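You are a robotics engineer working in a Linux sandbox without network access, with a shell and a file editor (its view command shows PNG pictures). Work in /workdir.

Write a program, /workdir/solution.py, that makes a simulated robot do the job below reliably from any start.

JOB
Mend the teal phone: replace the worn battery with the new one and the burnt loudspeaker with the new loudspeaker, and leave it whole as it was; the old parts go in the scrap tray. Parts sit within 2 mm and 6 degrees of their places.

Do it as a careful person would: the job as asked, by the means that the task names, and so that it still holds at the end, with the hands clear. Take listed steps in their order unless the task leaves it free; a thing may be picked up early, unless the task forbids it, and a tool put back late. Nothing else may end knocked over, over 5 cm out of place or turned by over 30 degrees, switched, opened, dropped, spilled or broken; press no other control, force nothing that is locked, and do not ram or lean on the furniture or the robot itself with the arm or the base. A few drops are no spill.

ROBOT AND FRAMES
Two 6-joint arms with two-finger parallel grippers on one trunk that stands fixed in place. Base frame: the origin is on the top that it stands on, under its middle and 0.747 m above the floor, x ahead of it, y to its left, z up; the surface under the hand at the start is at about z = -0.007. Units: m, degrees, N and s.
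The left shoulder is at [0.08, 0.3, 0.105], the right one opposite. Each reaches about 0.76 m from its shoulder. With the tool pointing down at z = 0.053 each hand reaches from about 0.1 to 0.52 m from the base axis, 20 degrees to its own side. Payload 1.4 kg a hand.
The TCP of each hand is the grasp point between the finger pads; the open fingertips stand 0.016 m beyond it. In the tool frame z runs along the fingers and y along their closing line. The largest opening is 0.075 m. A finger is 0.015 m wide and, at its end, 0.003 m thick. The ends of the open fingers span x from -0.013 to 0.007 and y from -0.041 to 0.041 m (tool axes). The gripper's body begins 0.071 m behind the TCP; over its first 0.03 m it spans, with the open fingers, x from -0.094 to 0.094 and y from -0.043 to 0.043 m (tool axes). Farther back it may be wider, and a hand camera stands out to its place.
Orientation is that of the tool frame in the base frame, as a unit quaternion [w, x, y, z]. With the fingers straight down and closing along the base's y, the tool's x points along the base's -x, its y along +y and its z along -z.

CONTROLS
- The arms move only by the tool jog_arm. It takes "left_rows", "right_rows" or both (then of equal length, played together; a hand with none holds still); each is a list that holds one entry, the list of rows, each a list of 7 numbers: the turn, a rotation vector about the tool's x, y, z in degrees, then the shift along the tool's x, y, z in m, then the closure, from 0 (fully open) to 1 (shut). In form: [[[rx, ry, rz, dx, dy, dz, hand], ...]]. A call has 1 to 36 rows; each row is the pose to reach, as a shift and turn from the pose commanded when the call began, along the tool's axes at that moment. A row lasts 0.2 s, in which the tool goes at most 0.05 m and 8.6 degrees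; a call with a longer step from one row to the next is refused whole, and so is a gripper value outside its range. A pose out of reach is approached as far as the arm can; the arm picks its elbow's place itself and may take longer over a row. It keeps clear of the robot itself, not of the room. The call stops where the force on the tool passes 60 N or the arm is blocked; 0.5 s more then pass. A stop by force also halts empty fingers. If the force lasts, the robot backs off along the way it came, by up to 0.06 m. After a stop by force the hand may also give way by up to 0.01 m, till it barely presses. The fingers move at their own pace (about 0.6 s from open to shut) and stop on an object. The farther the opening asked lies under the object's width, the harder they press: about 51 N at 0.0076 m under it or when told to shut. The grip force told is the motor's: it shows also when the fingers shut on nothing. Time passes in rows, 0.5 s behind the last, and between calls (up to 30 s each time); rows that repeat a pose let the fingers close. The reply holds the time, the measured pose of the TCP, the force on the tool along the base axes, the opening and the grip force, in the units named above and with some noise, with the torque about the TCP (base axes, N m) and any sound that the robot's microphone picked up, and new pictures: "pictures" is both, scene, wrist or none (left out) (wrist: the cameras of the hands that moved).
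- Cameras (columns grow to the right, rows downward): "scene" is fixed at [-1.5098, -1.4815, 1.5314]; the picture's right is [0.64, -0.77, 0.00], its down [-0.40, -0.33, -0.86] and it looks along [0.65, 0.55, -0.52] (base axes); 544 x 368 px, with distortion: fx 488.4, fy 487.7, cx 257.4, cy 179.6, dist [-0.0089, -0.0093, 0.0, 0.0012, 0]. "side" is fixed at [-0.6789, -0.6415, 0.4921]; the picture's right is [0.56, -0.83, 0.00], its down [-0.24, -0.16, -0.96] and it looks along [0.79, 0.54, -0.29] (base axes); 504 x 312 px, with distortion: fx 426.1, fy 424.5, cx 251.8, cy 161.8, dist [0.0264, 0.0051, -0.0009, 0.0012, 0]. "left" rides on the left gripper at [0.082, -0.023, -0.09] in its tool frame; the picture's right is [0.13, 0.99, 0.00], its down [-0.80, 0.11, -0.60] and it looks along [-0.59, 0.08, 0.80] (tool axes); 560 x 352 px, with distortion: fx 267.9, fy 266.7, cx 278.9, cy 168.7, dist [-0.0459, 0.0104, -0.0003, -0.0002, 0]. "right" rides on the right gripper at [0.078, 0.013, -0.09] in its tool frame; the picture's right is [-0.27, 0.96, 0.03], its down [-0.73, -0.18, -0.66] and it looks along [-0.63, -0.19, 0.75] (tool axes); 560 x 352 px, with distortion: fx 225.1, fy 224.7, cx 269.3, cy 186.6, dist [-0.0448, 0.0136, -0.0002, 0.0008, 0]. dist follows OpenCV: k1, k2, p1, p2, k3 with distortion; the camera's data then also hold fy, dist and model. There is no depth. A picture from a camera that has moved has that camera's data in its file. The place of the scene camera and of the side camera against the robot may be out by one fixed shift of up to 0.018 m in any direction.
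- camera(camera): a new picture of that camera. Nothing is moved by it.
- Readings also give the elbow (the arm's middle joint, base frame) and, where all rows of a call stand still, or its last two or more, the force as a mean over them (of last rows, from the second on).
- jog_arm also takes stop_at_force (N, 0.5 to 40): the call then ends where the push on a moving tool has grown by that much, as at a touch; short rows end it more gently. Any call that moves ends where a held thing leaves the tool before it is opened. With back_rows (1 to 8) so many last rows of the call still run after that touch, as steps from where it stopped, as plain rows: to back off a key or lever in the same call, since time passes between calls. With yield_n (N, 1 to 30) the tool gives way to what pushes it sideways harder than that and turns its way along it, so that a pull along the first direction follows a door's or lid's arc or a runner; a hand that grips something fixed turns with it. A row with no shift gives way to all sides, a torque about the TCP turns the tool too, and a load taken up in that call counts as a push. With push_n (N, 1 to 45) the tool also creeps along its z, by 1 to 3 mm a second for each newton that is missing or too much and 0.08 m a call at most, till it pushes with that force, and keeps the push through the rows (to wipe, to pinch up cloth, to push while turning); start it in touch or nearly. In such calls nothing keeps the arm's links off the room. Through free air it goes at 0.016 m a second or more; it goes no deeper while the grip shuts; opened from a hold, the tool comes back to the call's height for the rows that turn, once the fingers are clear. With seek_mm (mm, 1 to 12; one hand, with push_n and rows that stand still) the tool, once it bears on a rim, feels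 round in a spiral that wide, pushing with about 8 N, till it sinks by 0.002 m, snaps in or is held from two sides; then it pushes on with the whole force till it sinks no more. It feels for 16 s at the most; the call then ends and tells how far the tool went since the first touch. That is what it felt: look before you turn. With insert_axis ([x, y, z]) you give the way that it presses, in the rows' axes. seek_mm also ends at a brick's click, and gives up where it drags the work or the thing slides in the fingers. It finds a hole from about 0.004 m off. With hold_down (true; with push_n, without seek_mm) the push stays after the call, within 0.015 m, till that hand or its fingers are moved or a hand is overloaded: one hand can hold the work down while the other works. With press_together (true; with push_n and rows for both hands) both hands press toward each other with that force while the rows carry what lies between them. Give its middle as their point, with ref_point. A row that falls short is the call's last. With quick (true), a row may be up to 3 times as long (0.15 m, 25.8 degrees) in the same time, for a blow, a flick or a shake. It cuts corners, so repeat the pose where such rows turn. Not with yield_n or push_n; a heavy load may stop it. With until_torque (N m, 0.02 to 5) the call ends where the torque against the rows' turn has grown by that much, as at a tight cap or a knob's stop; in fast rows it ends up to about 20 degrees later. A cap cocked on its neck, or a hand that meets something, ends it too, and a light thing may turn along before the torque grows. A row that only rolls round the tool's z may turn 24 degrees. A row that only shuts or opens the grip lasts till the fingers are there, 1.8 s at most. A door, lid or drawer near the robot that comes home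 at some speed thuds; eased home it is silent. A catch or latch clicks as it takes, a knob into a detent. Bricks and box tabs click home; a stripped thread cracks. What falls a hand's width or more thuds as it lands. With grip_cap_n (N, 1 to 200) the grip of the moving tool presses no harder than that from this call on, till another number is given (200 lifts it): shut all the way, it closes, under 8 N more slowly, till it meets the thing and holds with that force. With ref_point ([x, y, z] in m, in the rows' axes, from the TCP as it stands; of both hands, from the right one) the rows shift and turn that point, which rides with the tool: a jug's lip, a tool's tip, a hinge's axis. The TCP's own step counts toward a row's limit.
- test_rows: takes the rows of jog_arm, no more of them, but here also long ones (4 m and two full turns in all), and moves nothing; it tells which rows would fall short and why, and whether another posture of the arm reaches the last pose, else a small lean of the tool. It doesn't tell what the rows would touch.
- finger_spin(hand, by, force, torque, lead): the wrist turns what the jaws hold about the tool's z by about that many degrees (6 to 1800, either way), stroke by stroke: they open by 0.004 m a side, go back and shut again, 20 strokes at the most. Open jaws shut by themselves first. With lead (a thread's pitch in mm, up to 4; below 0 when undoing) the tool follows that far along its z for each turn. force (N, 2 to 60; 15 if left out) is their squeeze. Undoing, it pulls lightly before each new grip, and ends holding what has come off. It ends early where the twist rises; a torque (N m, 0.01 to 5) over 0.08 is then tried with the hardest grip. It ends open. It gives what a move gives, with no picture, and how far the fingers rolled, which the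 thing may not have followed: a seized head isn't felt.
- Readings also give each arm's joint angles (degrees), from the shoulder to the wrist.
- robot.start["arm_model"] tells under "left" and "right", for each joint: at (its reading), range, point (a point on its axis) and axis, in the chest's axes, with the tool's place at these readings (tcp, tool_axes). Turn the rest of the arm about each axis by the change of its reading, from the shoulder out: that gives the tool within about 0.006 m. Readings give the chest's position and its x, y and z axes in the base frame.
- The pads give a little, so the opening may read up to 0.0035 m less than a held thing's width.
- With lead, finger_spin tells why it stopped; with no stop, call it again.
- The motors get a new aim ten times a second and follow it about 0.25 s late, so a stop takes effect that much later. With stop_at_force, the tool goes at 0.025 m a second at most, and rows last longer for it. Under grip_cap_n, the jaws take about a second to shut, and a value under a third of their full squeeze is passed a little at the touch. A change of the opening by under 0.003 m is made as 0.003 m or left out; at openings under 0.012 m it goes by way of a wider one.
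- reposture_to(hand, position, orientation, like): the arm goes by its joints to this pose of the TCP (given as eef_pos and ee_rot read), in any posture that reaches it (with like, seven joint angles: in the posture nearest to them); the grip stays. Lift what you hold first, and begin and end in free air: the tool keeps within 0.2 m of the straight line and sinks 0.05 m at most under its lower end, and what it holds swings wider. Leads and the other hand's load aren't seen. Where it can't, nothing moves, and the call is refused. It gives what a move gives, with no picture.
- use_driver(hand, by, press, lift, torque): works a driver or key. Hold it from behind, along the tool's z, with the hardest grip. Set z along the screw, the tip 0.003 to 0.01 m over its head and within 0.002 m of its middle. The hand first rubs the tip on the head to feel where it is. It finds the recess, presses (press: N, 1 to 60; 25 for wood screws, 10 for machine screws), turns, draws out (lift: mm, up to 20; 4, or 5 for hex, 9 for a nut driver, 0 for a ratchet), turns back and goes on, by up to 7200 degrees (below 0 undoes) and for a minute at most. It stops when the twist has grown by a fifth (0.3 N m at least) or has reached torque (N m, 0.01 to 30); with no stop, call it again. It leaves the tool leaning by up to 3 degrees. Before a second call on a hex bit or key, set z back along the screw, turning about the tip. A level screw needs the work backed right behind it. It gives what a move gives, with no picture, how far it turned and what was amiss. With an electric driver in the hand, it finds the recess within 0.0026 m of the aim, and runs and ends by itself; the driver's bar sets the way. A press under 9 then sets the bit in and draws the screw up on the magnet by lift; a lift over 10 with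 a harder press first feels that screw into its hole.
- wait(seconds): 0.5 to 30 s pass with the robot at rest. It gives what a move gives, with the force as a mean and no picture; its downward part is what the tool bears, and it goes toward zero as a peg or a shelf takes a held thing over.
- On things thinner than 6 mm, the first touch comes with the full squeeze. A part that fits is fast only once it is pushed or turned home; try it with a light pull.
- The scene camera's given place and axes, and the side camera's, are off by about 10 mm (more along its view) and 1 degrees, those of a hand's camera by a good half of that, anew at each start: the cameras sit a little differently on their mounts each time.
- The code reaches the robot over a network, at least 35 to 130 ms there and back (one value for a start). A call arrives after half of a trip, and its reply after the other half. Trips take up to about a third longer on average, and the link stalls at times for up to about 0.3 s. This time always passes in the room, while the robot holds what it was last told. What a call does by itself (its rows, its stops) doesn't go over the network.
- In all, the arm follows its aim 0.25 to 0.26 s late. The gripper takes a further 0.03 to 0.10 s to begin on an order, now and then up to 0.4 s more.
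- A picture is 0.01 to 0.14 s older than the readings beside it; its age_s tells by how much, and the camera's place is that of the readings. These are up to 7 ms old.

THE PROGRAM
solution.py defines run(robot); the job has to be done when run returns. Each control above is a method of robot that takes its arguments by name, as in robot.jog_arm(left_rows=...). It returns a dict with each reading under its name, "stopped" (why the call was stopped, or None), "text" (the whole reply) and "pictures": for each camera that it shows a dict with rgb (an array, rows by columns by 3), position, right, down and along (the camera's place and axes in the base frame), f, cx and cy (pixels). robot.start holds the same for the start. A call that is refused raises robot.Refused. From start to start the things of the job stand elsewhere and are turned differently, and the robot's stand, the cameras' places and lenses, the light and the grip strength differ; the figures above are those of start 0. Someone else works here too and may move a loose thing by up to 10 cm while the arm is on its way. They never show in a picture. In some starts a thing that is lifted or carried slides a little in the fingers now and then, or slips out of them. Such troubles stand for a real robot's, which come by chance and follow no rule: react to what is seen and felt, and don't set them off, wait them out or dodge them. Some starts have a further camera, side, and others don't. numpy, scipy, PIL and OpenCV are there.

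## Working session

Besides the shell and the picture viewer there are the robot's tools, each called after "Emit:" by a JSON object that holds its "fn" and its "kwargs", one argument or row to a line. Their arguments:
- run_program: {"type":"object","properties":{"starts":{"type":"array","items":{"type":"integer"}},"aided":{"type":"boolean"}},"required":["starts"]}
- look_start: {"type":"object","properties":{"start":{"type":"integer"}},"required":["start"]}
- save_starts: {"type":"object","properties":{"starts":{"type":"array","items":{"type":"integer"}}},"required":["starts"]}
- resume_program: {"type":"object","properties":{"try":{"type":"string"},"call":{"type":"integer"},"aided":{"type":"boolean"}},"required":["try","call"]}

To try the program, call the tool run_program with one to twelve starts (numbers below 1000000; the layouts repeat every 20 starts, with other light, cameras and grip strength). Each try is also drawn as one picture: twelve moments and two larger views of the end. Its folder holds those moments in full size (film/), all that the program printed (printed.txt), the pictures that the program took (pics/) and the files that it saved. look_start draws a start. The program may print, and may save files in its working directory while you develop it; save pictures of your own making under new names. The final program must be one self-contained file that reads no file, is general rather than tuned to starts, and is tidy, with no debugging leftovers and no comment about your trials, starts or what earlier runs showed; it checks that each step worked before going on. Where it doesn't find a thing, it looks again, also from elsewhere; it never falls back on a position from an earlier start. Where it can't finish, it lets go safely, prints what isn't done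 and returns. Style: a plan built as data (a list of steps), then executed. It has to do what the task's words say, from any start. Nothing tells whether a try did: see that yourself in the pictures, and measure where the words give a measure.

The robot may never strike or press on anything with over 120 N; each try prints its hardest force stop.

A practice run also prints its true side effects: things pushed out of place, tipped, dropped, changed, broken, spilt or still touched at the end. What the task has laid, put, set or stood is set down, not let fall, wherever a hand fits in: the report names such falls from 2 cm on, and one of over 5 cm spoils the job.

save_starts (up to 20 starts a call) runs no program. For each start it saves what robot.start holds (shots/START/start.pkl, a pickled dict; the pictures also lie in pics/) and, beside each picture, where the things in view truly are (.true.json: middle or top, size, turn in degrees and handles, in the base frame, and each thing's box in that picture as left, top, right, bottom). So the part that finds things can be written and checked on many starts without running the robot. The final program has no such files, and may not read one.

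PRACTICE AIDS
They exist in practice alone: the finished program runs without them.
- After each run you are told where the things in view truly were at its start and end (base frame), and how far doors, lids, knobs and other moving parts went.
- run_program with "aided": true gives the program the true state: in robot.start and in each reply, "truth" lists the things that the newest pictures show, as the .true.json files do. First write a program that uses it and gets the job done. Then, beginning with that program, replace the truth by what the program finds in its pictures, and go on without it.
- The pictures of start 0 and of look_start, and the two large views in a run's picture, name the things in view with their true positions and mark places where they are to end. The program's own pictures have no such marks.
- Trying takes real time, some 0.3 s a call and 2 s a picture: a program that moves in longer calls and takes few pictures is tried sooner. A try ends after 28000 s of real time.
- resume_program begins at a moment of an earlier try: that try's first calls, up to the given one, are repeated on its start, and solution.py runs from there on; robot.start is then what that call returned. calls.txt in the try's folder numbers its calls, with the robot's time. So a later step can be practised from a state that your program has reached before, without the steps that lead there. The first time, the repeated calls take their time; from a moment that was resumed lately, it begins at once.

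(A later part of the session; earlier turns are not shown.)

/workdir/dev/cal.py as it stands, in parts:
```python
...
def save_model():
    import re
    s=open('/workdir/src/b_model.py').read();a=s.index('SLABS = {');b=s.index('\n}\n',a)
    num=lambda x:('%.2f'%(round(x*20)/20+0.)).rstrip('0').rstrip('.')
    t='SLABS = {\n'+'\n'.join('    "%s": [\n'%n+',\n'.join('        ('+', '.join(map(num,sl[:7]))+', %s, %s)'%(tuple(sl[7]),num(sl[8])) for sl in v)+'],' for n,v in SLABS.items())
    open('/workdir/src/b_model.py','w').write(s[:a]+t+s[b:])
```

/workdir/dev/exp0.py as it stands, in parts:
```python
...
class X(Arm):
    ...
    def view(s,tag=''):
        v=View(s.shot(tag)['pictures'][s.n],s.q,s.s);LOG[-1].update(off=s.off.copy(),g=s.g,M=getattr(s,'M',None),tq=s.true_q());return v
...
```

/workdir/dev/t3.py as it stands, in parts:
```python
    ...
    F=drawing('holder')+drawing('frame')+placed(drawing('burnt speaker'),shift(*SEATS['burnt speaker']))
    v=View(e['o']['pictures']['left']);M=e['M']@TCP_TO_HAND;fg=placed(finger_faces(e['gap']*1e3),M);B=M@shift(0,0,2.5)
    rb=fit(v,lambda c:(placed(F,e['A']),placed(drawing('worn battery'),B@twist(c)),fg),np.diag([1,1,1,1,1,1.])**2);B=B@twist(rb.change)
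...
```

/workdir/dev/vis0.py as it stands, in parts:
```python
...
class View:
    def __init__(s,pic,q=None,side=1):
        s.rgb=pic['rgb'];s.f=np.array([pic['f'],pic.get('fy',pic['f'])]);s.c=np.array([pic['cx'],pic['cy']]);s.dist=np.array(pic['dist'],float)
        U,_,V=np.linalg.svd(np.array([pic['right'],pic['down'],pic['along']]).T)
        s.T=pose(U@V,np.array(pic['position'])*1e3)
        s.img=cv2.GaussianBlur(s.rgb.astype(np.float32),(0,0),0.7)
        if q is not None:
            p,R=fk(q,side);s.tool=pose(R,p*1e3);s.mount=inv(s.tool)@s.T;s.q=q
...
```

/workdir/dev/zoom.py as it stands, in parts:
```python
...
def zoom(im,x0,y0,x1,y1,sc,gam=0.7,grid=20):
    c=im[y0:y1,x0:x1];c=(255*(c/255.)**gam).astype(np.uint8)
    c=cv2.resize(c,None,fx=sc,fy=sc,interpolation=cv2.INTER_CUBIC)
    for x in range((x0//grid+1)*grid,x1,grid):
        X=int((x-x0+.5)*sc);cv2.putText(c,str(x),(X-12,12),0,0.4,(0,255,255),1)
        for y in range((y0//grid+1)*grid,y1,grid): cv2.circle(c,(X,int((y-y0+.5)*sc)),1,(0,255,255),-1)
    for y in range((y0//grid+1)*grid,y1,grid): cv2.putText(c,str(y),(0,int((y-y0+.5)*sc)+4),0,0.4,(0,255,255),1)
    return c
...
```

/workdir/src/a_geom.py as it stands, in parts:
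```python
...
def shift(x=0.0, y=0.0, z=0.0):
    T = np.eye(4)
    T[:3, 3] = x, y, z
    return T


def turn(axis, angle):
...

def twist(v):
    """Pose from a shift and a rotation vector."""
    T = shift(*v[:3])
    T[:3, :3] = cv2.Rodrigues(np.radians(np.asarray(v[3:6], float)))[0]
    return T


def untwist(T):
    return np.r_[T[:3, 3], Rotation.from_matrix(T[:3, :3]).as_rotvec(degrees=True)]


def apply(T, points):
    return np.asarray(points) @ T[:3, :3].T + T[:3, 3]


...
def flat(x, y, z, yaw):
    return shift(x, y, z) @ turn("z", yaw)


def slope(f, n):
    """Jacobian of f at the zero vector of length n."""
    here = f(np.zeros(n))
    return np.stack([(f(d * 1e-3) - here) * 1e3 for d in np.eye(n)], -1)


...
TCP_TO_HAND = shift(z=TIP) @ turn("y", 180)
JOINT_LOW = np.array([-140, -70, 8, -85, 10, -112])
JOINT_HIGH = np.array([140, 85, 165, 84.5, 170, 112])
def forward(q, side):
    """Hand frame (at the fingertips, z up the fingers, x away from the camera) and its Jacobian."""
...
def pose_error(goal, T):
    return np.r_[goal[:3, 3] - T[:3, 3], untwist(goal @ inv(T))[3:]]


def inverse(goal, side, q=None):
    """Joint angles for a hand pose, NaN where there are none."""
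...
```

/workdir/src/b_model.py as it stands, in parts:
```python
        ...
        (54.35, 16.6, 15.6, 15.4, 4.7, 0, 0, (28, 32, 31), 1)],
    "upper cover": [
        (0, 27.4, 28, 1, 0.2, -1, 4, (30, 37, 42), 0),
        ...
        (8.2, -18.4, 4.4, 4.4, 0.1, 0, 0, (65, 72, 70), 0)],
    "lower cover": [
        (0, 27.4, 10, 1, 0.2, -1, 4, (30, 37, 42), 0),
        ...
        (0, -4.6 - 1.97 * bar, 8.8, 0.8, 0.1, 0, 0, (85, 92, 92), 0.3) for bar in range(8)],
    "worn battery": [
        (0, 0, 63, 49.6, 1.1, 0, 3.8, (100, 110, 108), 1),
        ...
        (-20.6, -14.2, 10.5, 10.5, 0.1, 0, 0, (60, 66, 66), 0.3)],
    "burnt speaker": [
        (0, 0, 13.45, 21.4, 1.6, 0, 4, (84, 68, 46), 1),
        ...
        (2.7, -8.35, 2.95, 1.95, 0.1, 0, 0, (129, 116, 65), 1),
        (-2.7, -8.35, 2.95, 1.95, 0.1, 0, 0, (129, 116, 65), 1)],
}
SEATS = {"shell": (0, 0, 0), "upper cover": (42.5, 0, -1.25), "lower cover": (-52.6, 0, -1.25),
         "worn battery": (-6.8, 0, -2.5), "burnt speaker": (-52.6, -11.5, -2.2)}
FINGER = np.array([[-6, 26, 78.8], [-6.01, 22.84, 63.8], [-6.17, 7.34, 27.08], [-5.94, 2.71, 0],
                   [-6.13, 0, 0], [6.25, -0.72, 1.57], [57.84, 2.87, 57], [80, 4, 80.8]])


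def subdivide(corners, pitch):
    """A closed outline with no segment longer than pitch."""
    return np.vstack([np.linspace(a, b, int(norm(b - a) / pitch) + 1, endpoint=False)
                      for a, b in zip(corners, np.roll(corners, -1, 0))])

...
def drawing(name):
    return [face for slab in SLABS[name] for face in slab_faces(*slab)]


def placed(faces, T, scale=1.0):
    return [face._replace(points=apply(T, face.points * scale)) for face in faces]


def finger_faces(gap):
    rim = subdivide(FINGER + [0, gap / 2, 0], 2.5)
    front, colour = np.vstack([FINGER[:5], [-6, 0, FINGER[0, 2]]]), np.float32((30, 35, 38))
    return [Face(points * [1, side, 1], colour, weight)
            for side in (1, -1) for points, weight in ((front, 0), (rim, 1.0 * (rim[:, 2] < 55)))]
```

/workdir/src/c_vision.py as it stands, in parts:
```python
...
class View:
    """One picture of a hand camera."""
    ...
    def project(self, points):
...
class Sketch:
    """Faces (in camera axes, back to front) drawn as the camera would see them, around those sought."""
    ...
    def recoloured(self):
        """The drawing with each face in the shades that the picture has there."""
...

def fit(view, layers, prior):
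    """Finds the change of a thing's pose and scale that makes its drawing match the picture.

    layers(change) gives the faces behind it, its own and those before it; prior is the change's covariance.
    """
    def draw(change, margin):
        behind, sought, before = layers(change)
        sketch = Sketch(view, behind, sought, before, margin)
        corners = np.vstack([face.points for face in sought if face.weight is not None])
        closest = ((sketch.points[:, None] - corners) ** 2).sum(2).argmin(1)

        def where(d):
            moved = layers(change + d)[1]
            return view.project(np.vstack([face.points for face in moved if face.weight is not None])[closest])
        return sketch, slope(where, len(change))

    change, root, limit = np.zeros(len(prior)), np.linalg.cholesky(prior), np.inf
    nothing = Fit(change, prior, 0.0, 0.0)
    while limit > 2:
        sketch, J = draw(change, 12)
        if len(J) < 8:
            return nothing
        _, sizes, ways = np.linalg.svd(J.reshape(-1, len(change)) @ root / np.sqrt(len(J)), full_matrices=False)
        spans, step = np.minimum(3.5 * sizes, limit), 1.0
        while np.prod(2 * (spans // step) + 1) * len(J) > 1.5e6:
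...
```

View /workdir/pics/m.png

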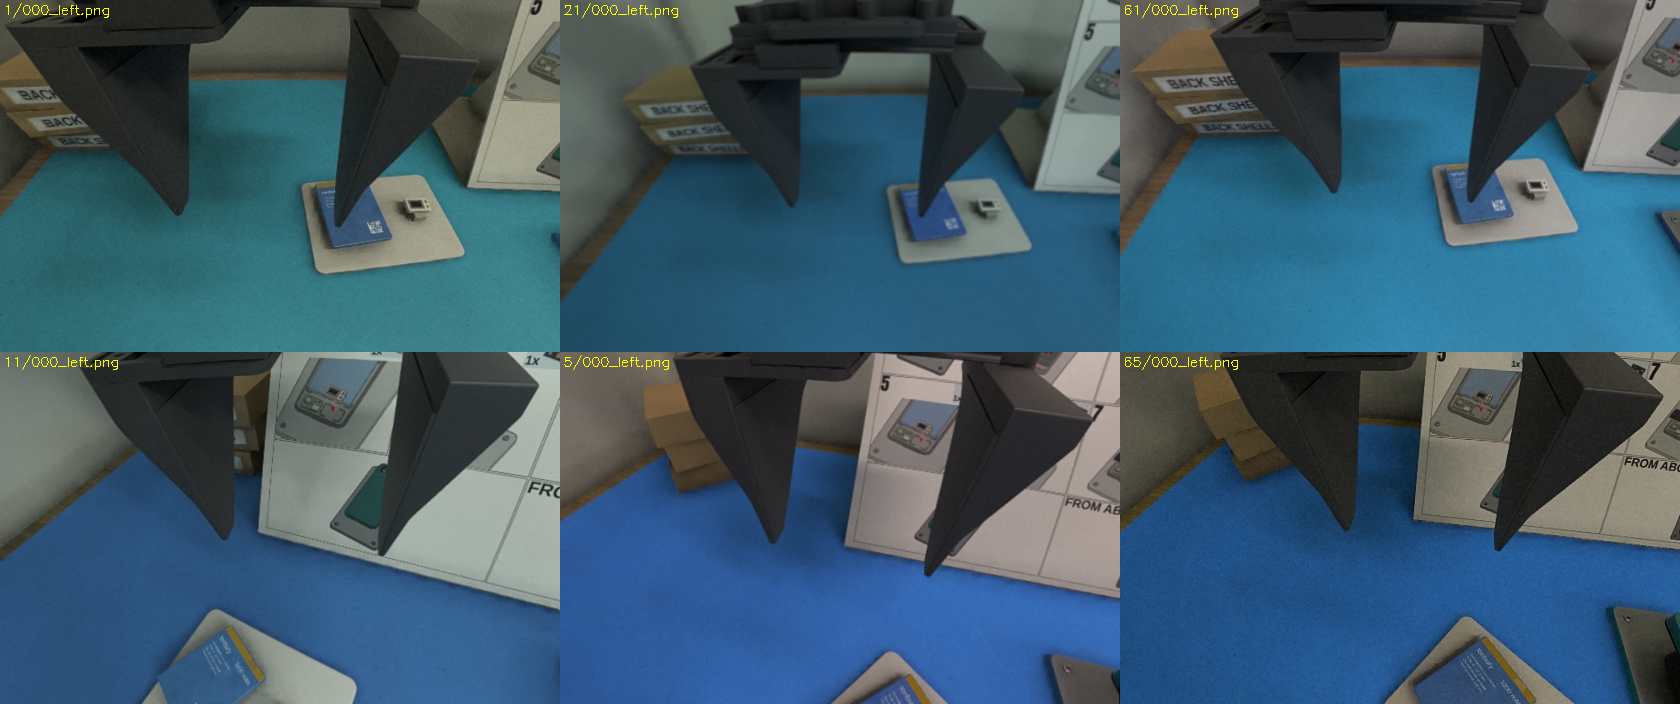

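```bash
cd /workdir && python3 - <<'E'
import re
p='src/a_geom.py';s=open(p).read()
s=s.replace('''def twist(v):''','''def zoom(percent):
    return np.diag([1 + percent / 100] * 3 + [1])


def twist(v):''')
open(p,'w').write(s)
p='src/b_model.py';s=open(p).read()
s=s.replace('''def placed(faces, T, scale=1.0):
    return [face._replace(points=apply(T, face.points * scale)) for face in faces]''','''def placed(faces, T):
    return [face._replace(points=apply(T, face.points)) for face in faces]''')
s=s.replace('''(-2.7, -8.35, 2.95, 1.95, 0.1, 0, 0, (129, 116, 65), 1)],
}''','''(-2.7, -8.35, 2.95, 1.95, 0.1, 0, 0, (129, 116, 65), 1)],
    "new battery": [
        (0, 0, 63, 49.6, 1.1, 0, 3.8, (45, 80, 140), 1),
        (29.3, 0, 4.4, 48.8, 0.3, 0, 0, (135, 112, 25), 1),
        (-20.6, -14.2, 10.5, 10.5, 0.1, 0, 0, (110, 130, 155), 0.3)],
    "new speaker": [
        (0, 0, 13.45, 21.4, 1.6, 0, 4, (150, 155, 150), 1),
        (0, 1.5, 9.15, 13.45, 0.1, 0, 0, (80, 85, 82), 1),
        (0, 1.5, 5.85, 9.65, 0.1, 0, 0, (35, 38, 35), 1),
        (2.7, -8.35, 2.95, 1.95, 0.1, 0, 0, (129, 116, 65), 1),
        (-2.7, -8.35, 2.95, 1.95, 0.1, 0, 0, (129, 116, 65), 1)],
}''')
s=s.replace('''         "worn battery": (-6.8, 0, -2.5), "burnt speaker": (-52.6, -11.5, -2.2)}''','''         "worn battery": (-6.8, 0, -2.5), "burnt speaker": (-52.6, -11.5, -2.2),
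         "new battery": (-6.8, 0, -2.5), "new speaker": (-52.6, -11.5, -2.2)}
HEIGHT = {"phone": 40.5, "shell": 8.2, "upper cover": 5, "lower cover": 5, "worn battery": 3.8, "burnt speaker": 4,
          "new battery": 3.8, "new speaker": 4}''')
open(p,'w').write(s)
p='src/c_vision.py';s=open(p).read()
a=s.index('def fit(');b=s.index('    change, root, limit =')
s=s[:a]+'''def fit(view, behind, faces, before, pose, scale, prior):
    """Finds the change of a thing's pose and scale, of covariance prior, that makes its faces match the picture."""
    def carry(change):
        return pose @ twist(change) @ zoom(scale + change[6])

    def draw(change, margin):
        sketch = Sketch(view, behind, placed(faces, carry(change)), before, margin)
        own = apply(inv(carry(change)), sketch.points)
        return sketch, slope(lambda d: view.project(apply(carry(change + d), own)), 7)

'''+s[b:]
open(p,'w').write(s)
E
cat > src/d_belief.py <<'E'
# ------------------------------------------------------------------------------------------ belief


def difference(a, b):
    return untwist(inv(a) @ b) if a.ndim == 2 else b - a


class Belief:
    """Kalman filter over named vectors and poses; the error of a pose is a twist in its own axes."""

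    def __init__(self):
        self.values, self.index, self.covariance = {}, {}, np.zeros((0, 0))

    def changed(self, change):
        values = dict(self.values)
        for name, index in self.index.items():
            if change[index].any():
                value = values[name]
                values[name] = value @ twist(change[index]) if value.ndim == 2 else value + change[index]
        return values

    def sensitivity(self, f):
        return slope(lambda change: np.atleast_1d(f(self.changed(change))), len(self.covariance))

    def define(self, name, f, sigma):
        """Sets an entry to a function of all entries, give or take sigma."""
        value = f(self.values)
        if name not in self.index:
            self.values[name] = value
            self.index[name] = len(self.covariance) + np.arange(len(sigma))
            self.covariance = np.pad(self.covariance, (0, len(sigma)))
        index, step = self.index[name], np.eye(len(self.covariance))
        step[index] = self.sensitivity(lambda values: difference(value, f(values)))
        self.values[name], self.covariance = value, step @ self.covariance @ step.T
        self.loosen(name, sigma)

    def loosen(self, name, sigma):
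        self.covariance[self.index[name], self.index[name]] += np.square(sigma)

    def spread(self, f, sigma):
        H = self.sensitivity(f)
        return H @ self.covariance @ H.T + np.diag(np.square(sigma))

    def update(self, f, sigma, outcome, left_over=0):
        """Takes in that f, give or take sigma, was found at outcome with the covariance left_over."""
        prior = self.spread(f, sigma)
        gain = self.covariance @ self.sensitivity(f).T @ inv(prior)
        start, pull = f(self.values), outcome - f(self.values)
        reached = outcome - np.square(sigma) * np.linalg.solve(prior, np.atleast_1d(outcome - start))
        for _ in range(3):
            pull = np.atleast_1d(pull + reached - f(self.changed(gain @ np.atleast_1d(pull))))
        self.values = self.changed(gain @ pull)
        self.covariance -= gain @ (prior - left_over) @ gain.T
        self.covariance = (self.covariance + self.covariance.T) / 2


E
cat > src/e_arm.py <<'E'
# --------------------------------------------------------------------------------------------- arm

FULL_OPENING = 75.2
STIFFNESS = np.array([1.4, 1.4, 1.4, 0.175, 0.175, 0.175])  # N m per degree
FRICTION = np.array([0.45, 1.55, 1.1, 1.3, 1.0, 0.87])  # how far an aim has to lead its joint
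SAG = np.array([0.05, 0.3, 0.12, 0, 0.05, 0])  # where a joint rests against its aim
FLEX = np.array([0.45, 0.06, 0.07, 0.2, 0.17, 0.09])  # share of the lead that the links give behind the motors
SHAKE = np.array([0.72, 1.8, -1.25, 1.8, 1.2, 1.2])  # swing of the aims that overcomes the friction
RINGING = np.array([1, -1, 1, -1, 1, -1, 0.7, -0.4, 0])


class Arm:
    """Drives one arm by joint aims and keeps its latest readings."""

    def __init__(self, robot, name):
        self.robot, self.name, self.side = robot, name, 1 if name == "left" else -1
        self.sounds, self.opening = "", FULL_OPENING
        self.read(robot.start)
        self.aim = self.angles.copy()

    def read(self, reply):
        """Joint angles, refined by the pose of the tool, which is read more finely."""
        def reading(key):
            return np.array(reply[f"{self.name}_{key}"], float)

        tool = shift(*1000 * reading("eef_pos"))
        tool[:3, :3] = Rotation.from_quat(np.roll(reading("ee_rot"), -1)).as_matrix()
        angles = np.delete(reading("joint angles"), 2)
        hand, J = forward(angles, self.side)
        weighted = J.T * [0.1, 0.1, 0.1, 0.5, 0.5, 0.5]
        self.angles = angles + np.linalg.solve(weighted @ J + np.eye(6), weighted @ pose_error(tool @ TCP_TO_HAND, hand))
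        self.gap, self.force = 1000 * reading("finger_gap"), reading("wrist_force")
        self.sounds += str(reply.get("heard") or "")

    @property
    def bent(self):
        return self.angles + 0.45 * np.tanh(FLEX * (self.angles - self.aim) / 0.45)

    def tool(self, angles):
        return forward(angles, self.side)[0] @ inv(TCP_TO_HAND)

    def play(self, aims):
        """Plays joint aims, five a second; tells whether they all ran."""
        for first in range(0, len(aims), 36):
            chunk = aims[first:first + 36]
            steps = [untwist(inv(self.tool(self.aim)) @ self.tool(aim)) for aim in chunk]
            rows = [np.r_[step[3:], step[:3] / 1000, 1 - self.opening / FULL_OPENING].tolist() for step in steps]
            reply = self.robot.jog_arm(**{f"{self.name}_rows": [rows]}, quick=True)
            self.read(reply)
            self.aim = np.array(chunk[-1])
            trace("play", self, reply, rows=len(rows))  # DEV
            if reply["stopped"] or any("out of reach" in key for key in reply):
                self.reset_aim()
                return False
        return True

    def reset_aim(self):
        """Makes the commanded pose a known one again after a call that was cut short."""
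        self.aim = np.clip(self.angles - SAG, JOINT_LOW, JOINT_HIGH)
        tool = self.tool(self.aim)
        self.read(self.robot.reposture_to(
            hand=self.name, position=(tool[:3, 3] / 1000).tolist(), like=np.insert(self.aim, 2, 0).tolist(),
            orientation=np.roll(Rotation.from_matrix(tool[:3, :3]).as_quat(), 1).tolist()))
        trace("reset", self, {})  # DEV

    def open(self, opening):
        self.opening = float(np.clip(opening, 0, FULL_OPENING))
        self.play([self.aim] * 3)

    def follow(self, path):
        """Moves through joint angles, each aim leading its joint by the friction."""
        ways = np.clip(np.diff([self.angles, *path], axis=0) * len(path) / 0.15, -1, 1)
        aims = np.array(path) + ways * FRICTION * (1 + FLEX) - SAG
        return self.play([self.angles + 0.8 * ways[0] * FRICTION - SAG, *aims, aims[-1]])

    def shake(self, centre, swing):
        """Lets the joints settle toward an aim by a small vibration that dies away."""
        return self.play(centre + np.outer(RINGING, swing * SHAKE))


E
cat > src/f_world.py <<'E'
# ------------------------------------------------------------------------------------------- world

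PLAY = np.array([0.25, 0.15, 0.15, 0.25, 0.25, 0.2])
FIT_NOISE = [0.05, 0.05, 0.1, 0.15, 0.15, 0.05, 0.3]
GOOD_SCORE = 0.42


class World:
    """What is known of the things and the hands, kept up by the hand cameras."""

    def __init__(self, robot):
        self.robot, self.belief = robot, Belief()
        self.arms = [Arm(robot, "left"), Arm(robot, "right")]
        self.seated = ["worn battery", "burnt speaker", "upper cover", "lower cover", "shell"]
        self.loose, self.held, self.last_angles = set(), {}, {arm.name: arm.angles for arm in self.arms}
        self.belief.define("scale", lambda _: np.zeros(1), [2.6])
        self.belief.define("table", lambda _: np.array([-6.0]), [5])
        for arm in self.arms:
            picture = robot.start["pictures"][arm.name]
            camera = shift(*1000 * np.array(picture["position"]))
            camera[:3, :3] = Rotation.from_matrix(np.c_[picture["right"], picture["down"], picture["along"]]).as_matrix()
            self.belief.define(arm.name + " mount", lambda _: inv(forward(arm.angles, arm.side)[0]) @ camera,
                               [4, 4, 6, 0.4, 0.4, 0.4])
            self.belief.define(arm.name + " offset", lambda _: np.zeros(6), [1.2, 1.5, 2, 3, 2.5, 2.5])
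            self.belief.define(arm.name + " play", lambda _: np.zeros(6), PLAY)

    @property
    def size(self):
        return 1 + self.belief.values["scale"][0] / 100

    @property
    def table(self):
        return self.belief.values["table"][0]

    def offset(self, arm, values=None):
        values = values or self.belief.values
        return values[arm.name + " offset"] + values[arm.name + " play"]

    def hand(self, arm, values=None):
        return forward(arm.bent + self.offset(arm, values), arm.side)[0]

    def camera(self, arm, values=None):
        return self.hand(arm, values) @ (values or self.belief.values)[arm.name + " mount"]

    def seat(self, part, values=None):
        values = values or self.belief.values
        return values["phone"] @ shift(*apply(zoom(values["scale"][0]), SEATS[part]))

    def pose(self, thing, values=None):
        values = values or self.belief.values
        if thing in self.seated:
            return self.seat(thing, values)
        for arm in self.arms:
            if self.held.get(arm.name) == thing:
                return self.hand(arm, values) @ values[thing]
        return values[thing]

    def faces(self, thing):
        if thing != "phone":
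            return drawing(thing)
        parts = sorted(self.seated, key=lambda part: SEATS[part][2])
        return drawing("holder") + drawing("frame") + [
            face for part in parts for face in placed(drawing(part), shift(*SEATS[part]))]

    def picture(self, arm):
        """Takes a picture; the arm's play is known the less the farther it has moved since the last one."""
        kept = np.exp(-(abs(arm.angles - self.last_angles[arm.name]).max() + 3) / 40)
        self.belief.define(arm.name + " play", lambda values: kept * values[arm.name + " play"],
                           PLAY * np.sqrt(1 - kept ** 2))
        self.last_angles[arm.name] = arm.angles
        reply = self.robot.camera(camera=arm.name)
        trace("picture", arm, reply, world=self)  # DEV
        return View(reply["pictures"][arm.name])

    def layers(self, arm, thing):
        """The faces behind a thing and before it, in camera axes."""
        to_camera, scale = inv(self.camera(arm)), zoom(self.belief.values["scale"][0])
        things = {thing, "phone", self.held.get(arm.name, thing), *self.loose}
        order = sorted(things, key=lambda name: self.pose(name)[2, 3] - 15 * (name == "phone"))
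        drawn = [placed(self.faces(name), to_camera @ self.pose(name) @ scale) for name in order]
        drawn.append(placed(finger_faces(arm.gap), to_camera @ self.hand(arm)))
        return sum(drawn[:order.index(thing)], []), sum(drawn[order.index(thing) + 1:], [])

    def see_fingers(self, arm, view):
        def seen(values):
            return np.r_[untwist(mount @ inv(values[arm.name + " mount"])), 0]

        mount, noise = self.belief.values[arm.name + " mount"], [0.2, 0.1, 0.2, 0.1, 0.1, 0.1, 0.01]
        found = fit(view, [], finger_faces(arm.gap), [], inv(mount), 0, self.belief.spread(seen, noise))
        trace("fit", arm, None, thing="fingers", fit=found)  # DEV
        if found.score > GOOD_SCORE:
            self.belief.update(seen, noise, found.change, found.covariance)
        return found.score > GOOD_SCORE

    def match(self, arm, view, thing):
        """Fits a thing's drawing to the picture and takes the outcome in; gives the score."""
        def seen(values):
            return np.r_[untwist(inv(self.camera(arm, values) @ pose) @ self.pose(thing, values)), values["scale"] - scale]

        pose, scale = inv(self.camera(arm)) @ self.pose(thing), self.belief.values["scale"][0]
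        behind, before = self.layers(arm, thing)
        found = fit(view, behind, self.faces(thing), before, pose, scale, self.belief.spread(seen, FIT_NOISE))
        trace("fit", arm, None, thing=thing, fit=found)  # DEV
        self.belief.update(seen, FIT_NOISE, found.change, found.covariance)
        return found.score * min(1, found.share / 0.25)


E
cat > dev/lib.py <<'E'
import glob,pickle,sys,time,copy,os
for f in sorted(glob.glob('/workdir/src/[a-z]_*.py')): exec(compile(open(f).read(),f,'exec'))
np.set_printoptions(suppress=True,linewidth=200,precision=2)
f2=lambda a:' '.join('%6.2f'%x for x in a)
f1=lambda a:' '.join('%.1f'%x for x in a)
LOG=[];CALLS=[0];QUIET=[False];WORLD=[None]
def snapshot(w):
    d={k:v for k,v in w.__dict__.items() if k not in('robot','arms')}
    return pickle.dumps((d,[{k:v for k,v in a.__dict__.items() if k!='robot'} for a in w.arms]))
def restore(s,robot=None):
    d,arms=pickle.loads(s);w=World.__new__(World);w.__dict__.update(d);w.robot=robot;w.arms=[]
    for a in arms: x=Arm.__new__(Arm);x.__dict__.update(a);x.robot=robot;w.arms.append(x)
    return w
def trace(kind,arm,reply,**k):
    if kind=='fit':
        r=k['fit']
        if not QUIET[0]: print('      fit %-13s'%k['thing'],f2(r.change),'score %.2f share %.2f'%(r.score,r.share))
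        return
    CALLS[0]+=1;e=dict(kind=kind,call=CALLS[0],arm=arm.name,q=arm.angles.copy(),aim=arm.aim.copy(),gap=float(arm.gap),o=reply)
    if kind=='picture':
        WORLD[0]=k['world'];e['world']=snapshot(k['world']);print('   #%d picture %s'%(CALLS[0],arm.name))
    else:
        extra={k:v for k,v in reply.items() if not k.startswith(('left_','right_','chest','time','text','truth','pict')) and 'allow' not in k and v is not None}
        print('   #%d %s %s n%d t%.0f'%(CALLS[0],kind,arm.name[0],k.get('rows',0),reply.get('time_s',0)),'p',f1(forward(arm.angles,arm.side)[0][:3,3]),'| dq',f1(arm.angles-arm.aim),'| F',f1(arm.force),'| gap %.1f'%arm.gap,extra or '')
    LOG.append(e)
def dump():
    if WORLD[0]: LOG.append(dict(kind='end',call=CALLS[0],world=snapshot(WORLD[0])))
    pickle.dump(LOG,open('log.pkl','wb'))
def load(run): return pickle.load(open(glob.glob(f'/workdir/runs/{run}*/log.pkl')[0],'rb'))
def shots(run):
    for e in load(run):
        if e['kind']=='picture':
            w=restore(e['world']);yield e,w,[a for a in w.arms if a.name==e['arm']][0],View(e['o']['pictures'][e['arm']])
def overlay(view,sc=3,both=True):
    sk,off,sure,res=view.last;(x,y),(h,w)=sk.corner,sk.image.shape[:2]
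    up=lambda im:cv2.resize((255*(np.clip(im[...,::-1],0,255)/255.)**.65).astype(np.uint8),None,fx=sc,fy=sc,interpolation=cv2.INTER_CUBIC)
    im=up(view.image[y:y+h,x:x+w])
    for p,s,r in zip(sk.uv-sk.corner,sure/sk.weights,res):
        cv2.circle(im,tuple(np.round(((p+.5)*sc-.5)*16).astype(int)),18,(0,255,0) if s>.2 and abs(r)<.4 else (0,0,255) if s>.2 else (255,0,255),-1,cv2.LINE_AA,4)
    return np.hstack([im[::-1,::-1],up(sk.recoloured())[::-1,::-1]]) if both else im[::-1,::-1]
def tile(ims,cols,out='/workdir/pics/m.png'):
    rows=[]
    for i in range(0,len(ims),cols):
        r=ims[i:i+cols];H=max(a.shape[0] for a in r);rows.append(np.hstack([np.pad(a,((0,H-a.shape[0]),(0,2),(0,0))) for a in r]))
    W=max(a.shape[1] for a in rows);cv2.imwrite(out,np.vstack([np.pad(a,((0,2),(0,W-a.shape[1]),(0,0))) for a in rows]))
E
cat > src/g_motion.py <<'E'
# ------------------------------------------------------------------------------------------ motion

WRIST = np.array([44, 0, 181.5])


def within_limits(q):
    return bool(np.all((q > JOINT_LOW) & (q < JOINT_HIGH)))


def angles_for(world, arm, pose):
    """The joint readings at which the hand is at a pose."""
    return inverse(pose, arm.side) - world.offset(arm)


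def line(arm, start, end, pace):
    """Joint angles that take the wrist along a straight line, pace millimetres a row."""
    a, b = forward(start, arm.side)[0], forward(end, arm.side)[0]
    rows, path = int(max(norm(b[:3, 3] - a[:3, 3]) / pace, abs(end - start).max() / 8)) + 1, []
    for t in np.arange(1, rows + 1) / rows:
        q = start + t * (end - start)
        T = forward(q, arm.side)[0]
        straight = inverse(shift(*apply(a + t * (b - a), WRIST) - apply(T, WRIST)) @ T, arm.side, q)
        path.append(np.clip(q if np.isnan(straight).any() else straight, JOINT_LOW, JOINT_HIGH))
    return path


def move(world, arm, *poses, pace=30):
    path = [arm.angles]
    for pose in poses:
        q = angles_for(world, arm, pose)
        assert not np.isnan(q).any(), pose
        path += line(arm, path[-1], q, pace)
    return arm.follow(path[1:])


E
cat > solution.py <<'E'
import sys;sys.path.insert(0,'/workdir/dev')
from lib import *
def run(robot):
    try: main(robot)
    finally: dump()
def main(robot):
    w=World(robot);L,R=w.arms;T={t['name']:t for t in robot.start['truth']}
    def pic(a):
        v=w.picture(a);T.update({t['name']:t for t in LOG[-1]['o']['truth']});return v
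    def post(a,b,r=170,z=135): return shift(60,300*a.side,0)@turn('z',b*a.side)@shift(r,0,z)
    for a in(R,L):
        move(w,a,post(a,0));w.see_fingers(a,pic(a));a.open(55);w.see_fingers(a,pic(a));a.open(16)
        for b in(-35,-70,30):
            move(w,a,post(a,b));pic(a)
    L.reset_aim();L.open(66)
    for n,hs in(('battery',[(60,0),(35,-45),(25,30)]),('loudspeaker',[(45,0),(25,-50),(22,20)])):
        if n not in T: continue
        x,y,z=np.array(T[n]['centre'])*1e3
        for h,yaw in hs:
            move(w,L,flat(x,y,z+h+10,yaw)@shift(8,0,0)@turn('y',-6 if x>400 else 0));pic(L)
    x,y,z=np.array(T['back shell']['centre'])*1e3;yaw=T['back shell']['yaw']+90
    move(w,L,post(L,-20),flat(x-70,y+20,100,yaw)@turn('y',-10));pic(L)
    move(w,L,flat(x-30,y+20,170,yaw)@turn('y',-50));pic(L)
E
```

```text
(no output)
```

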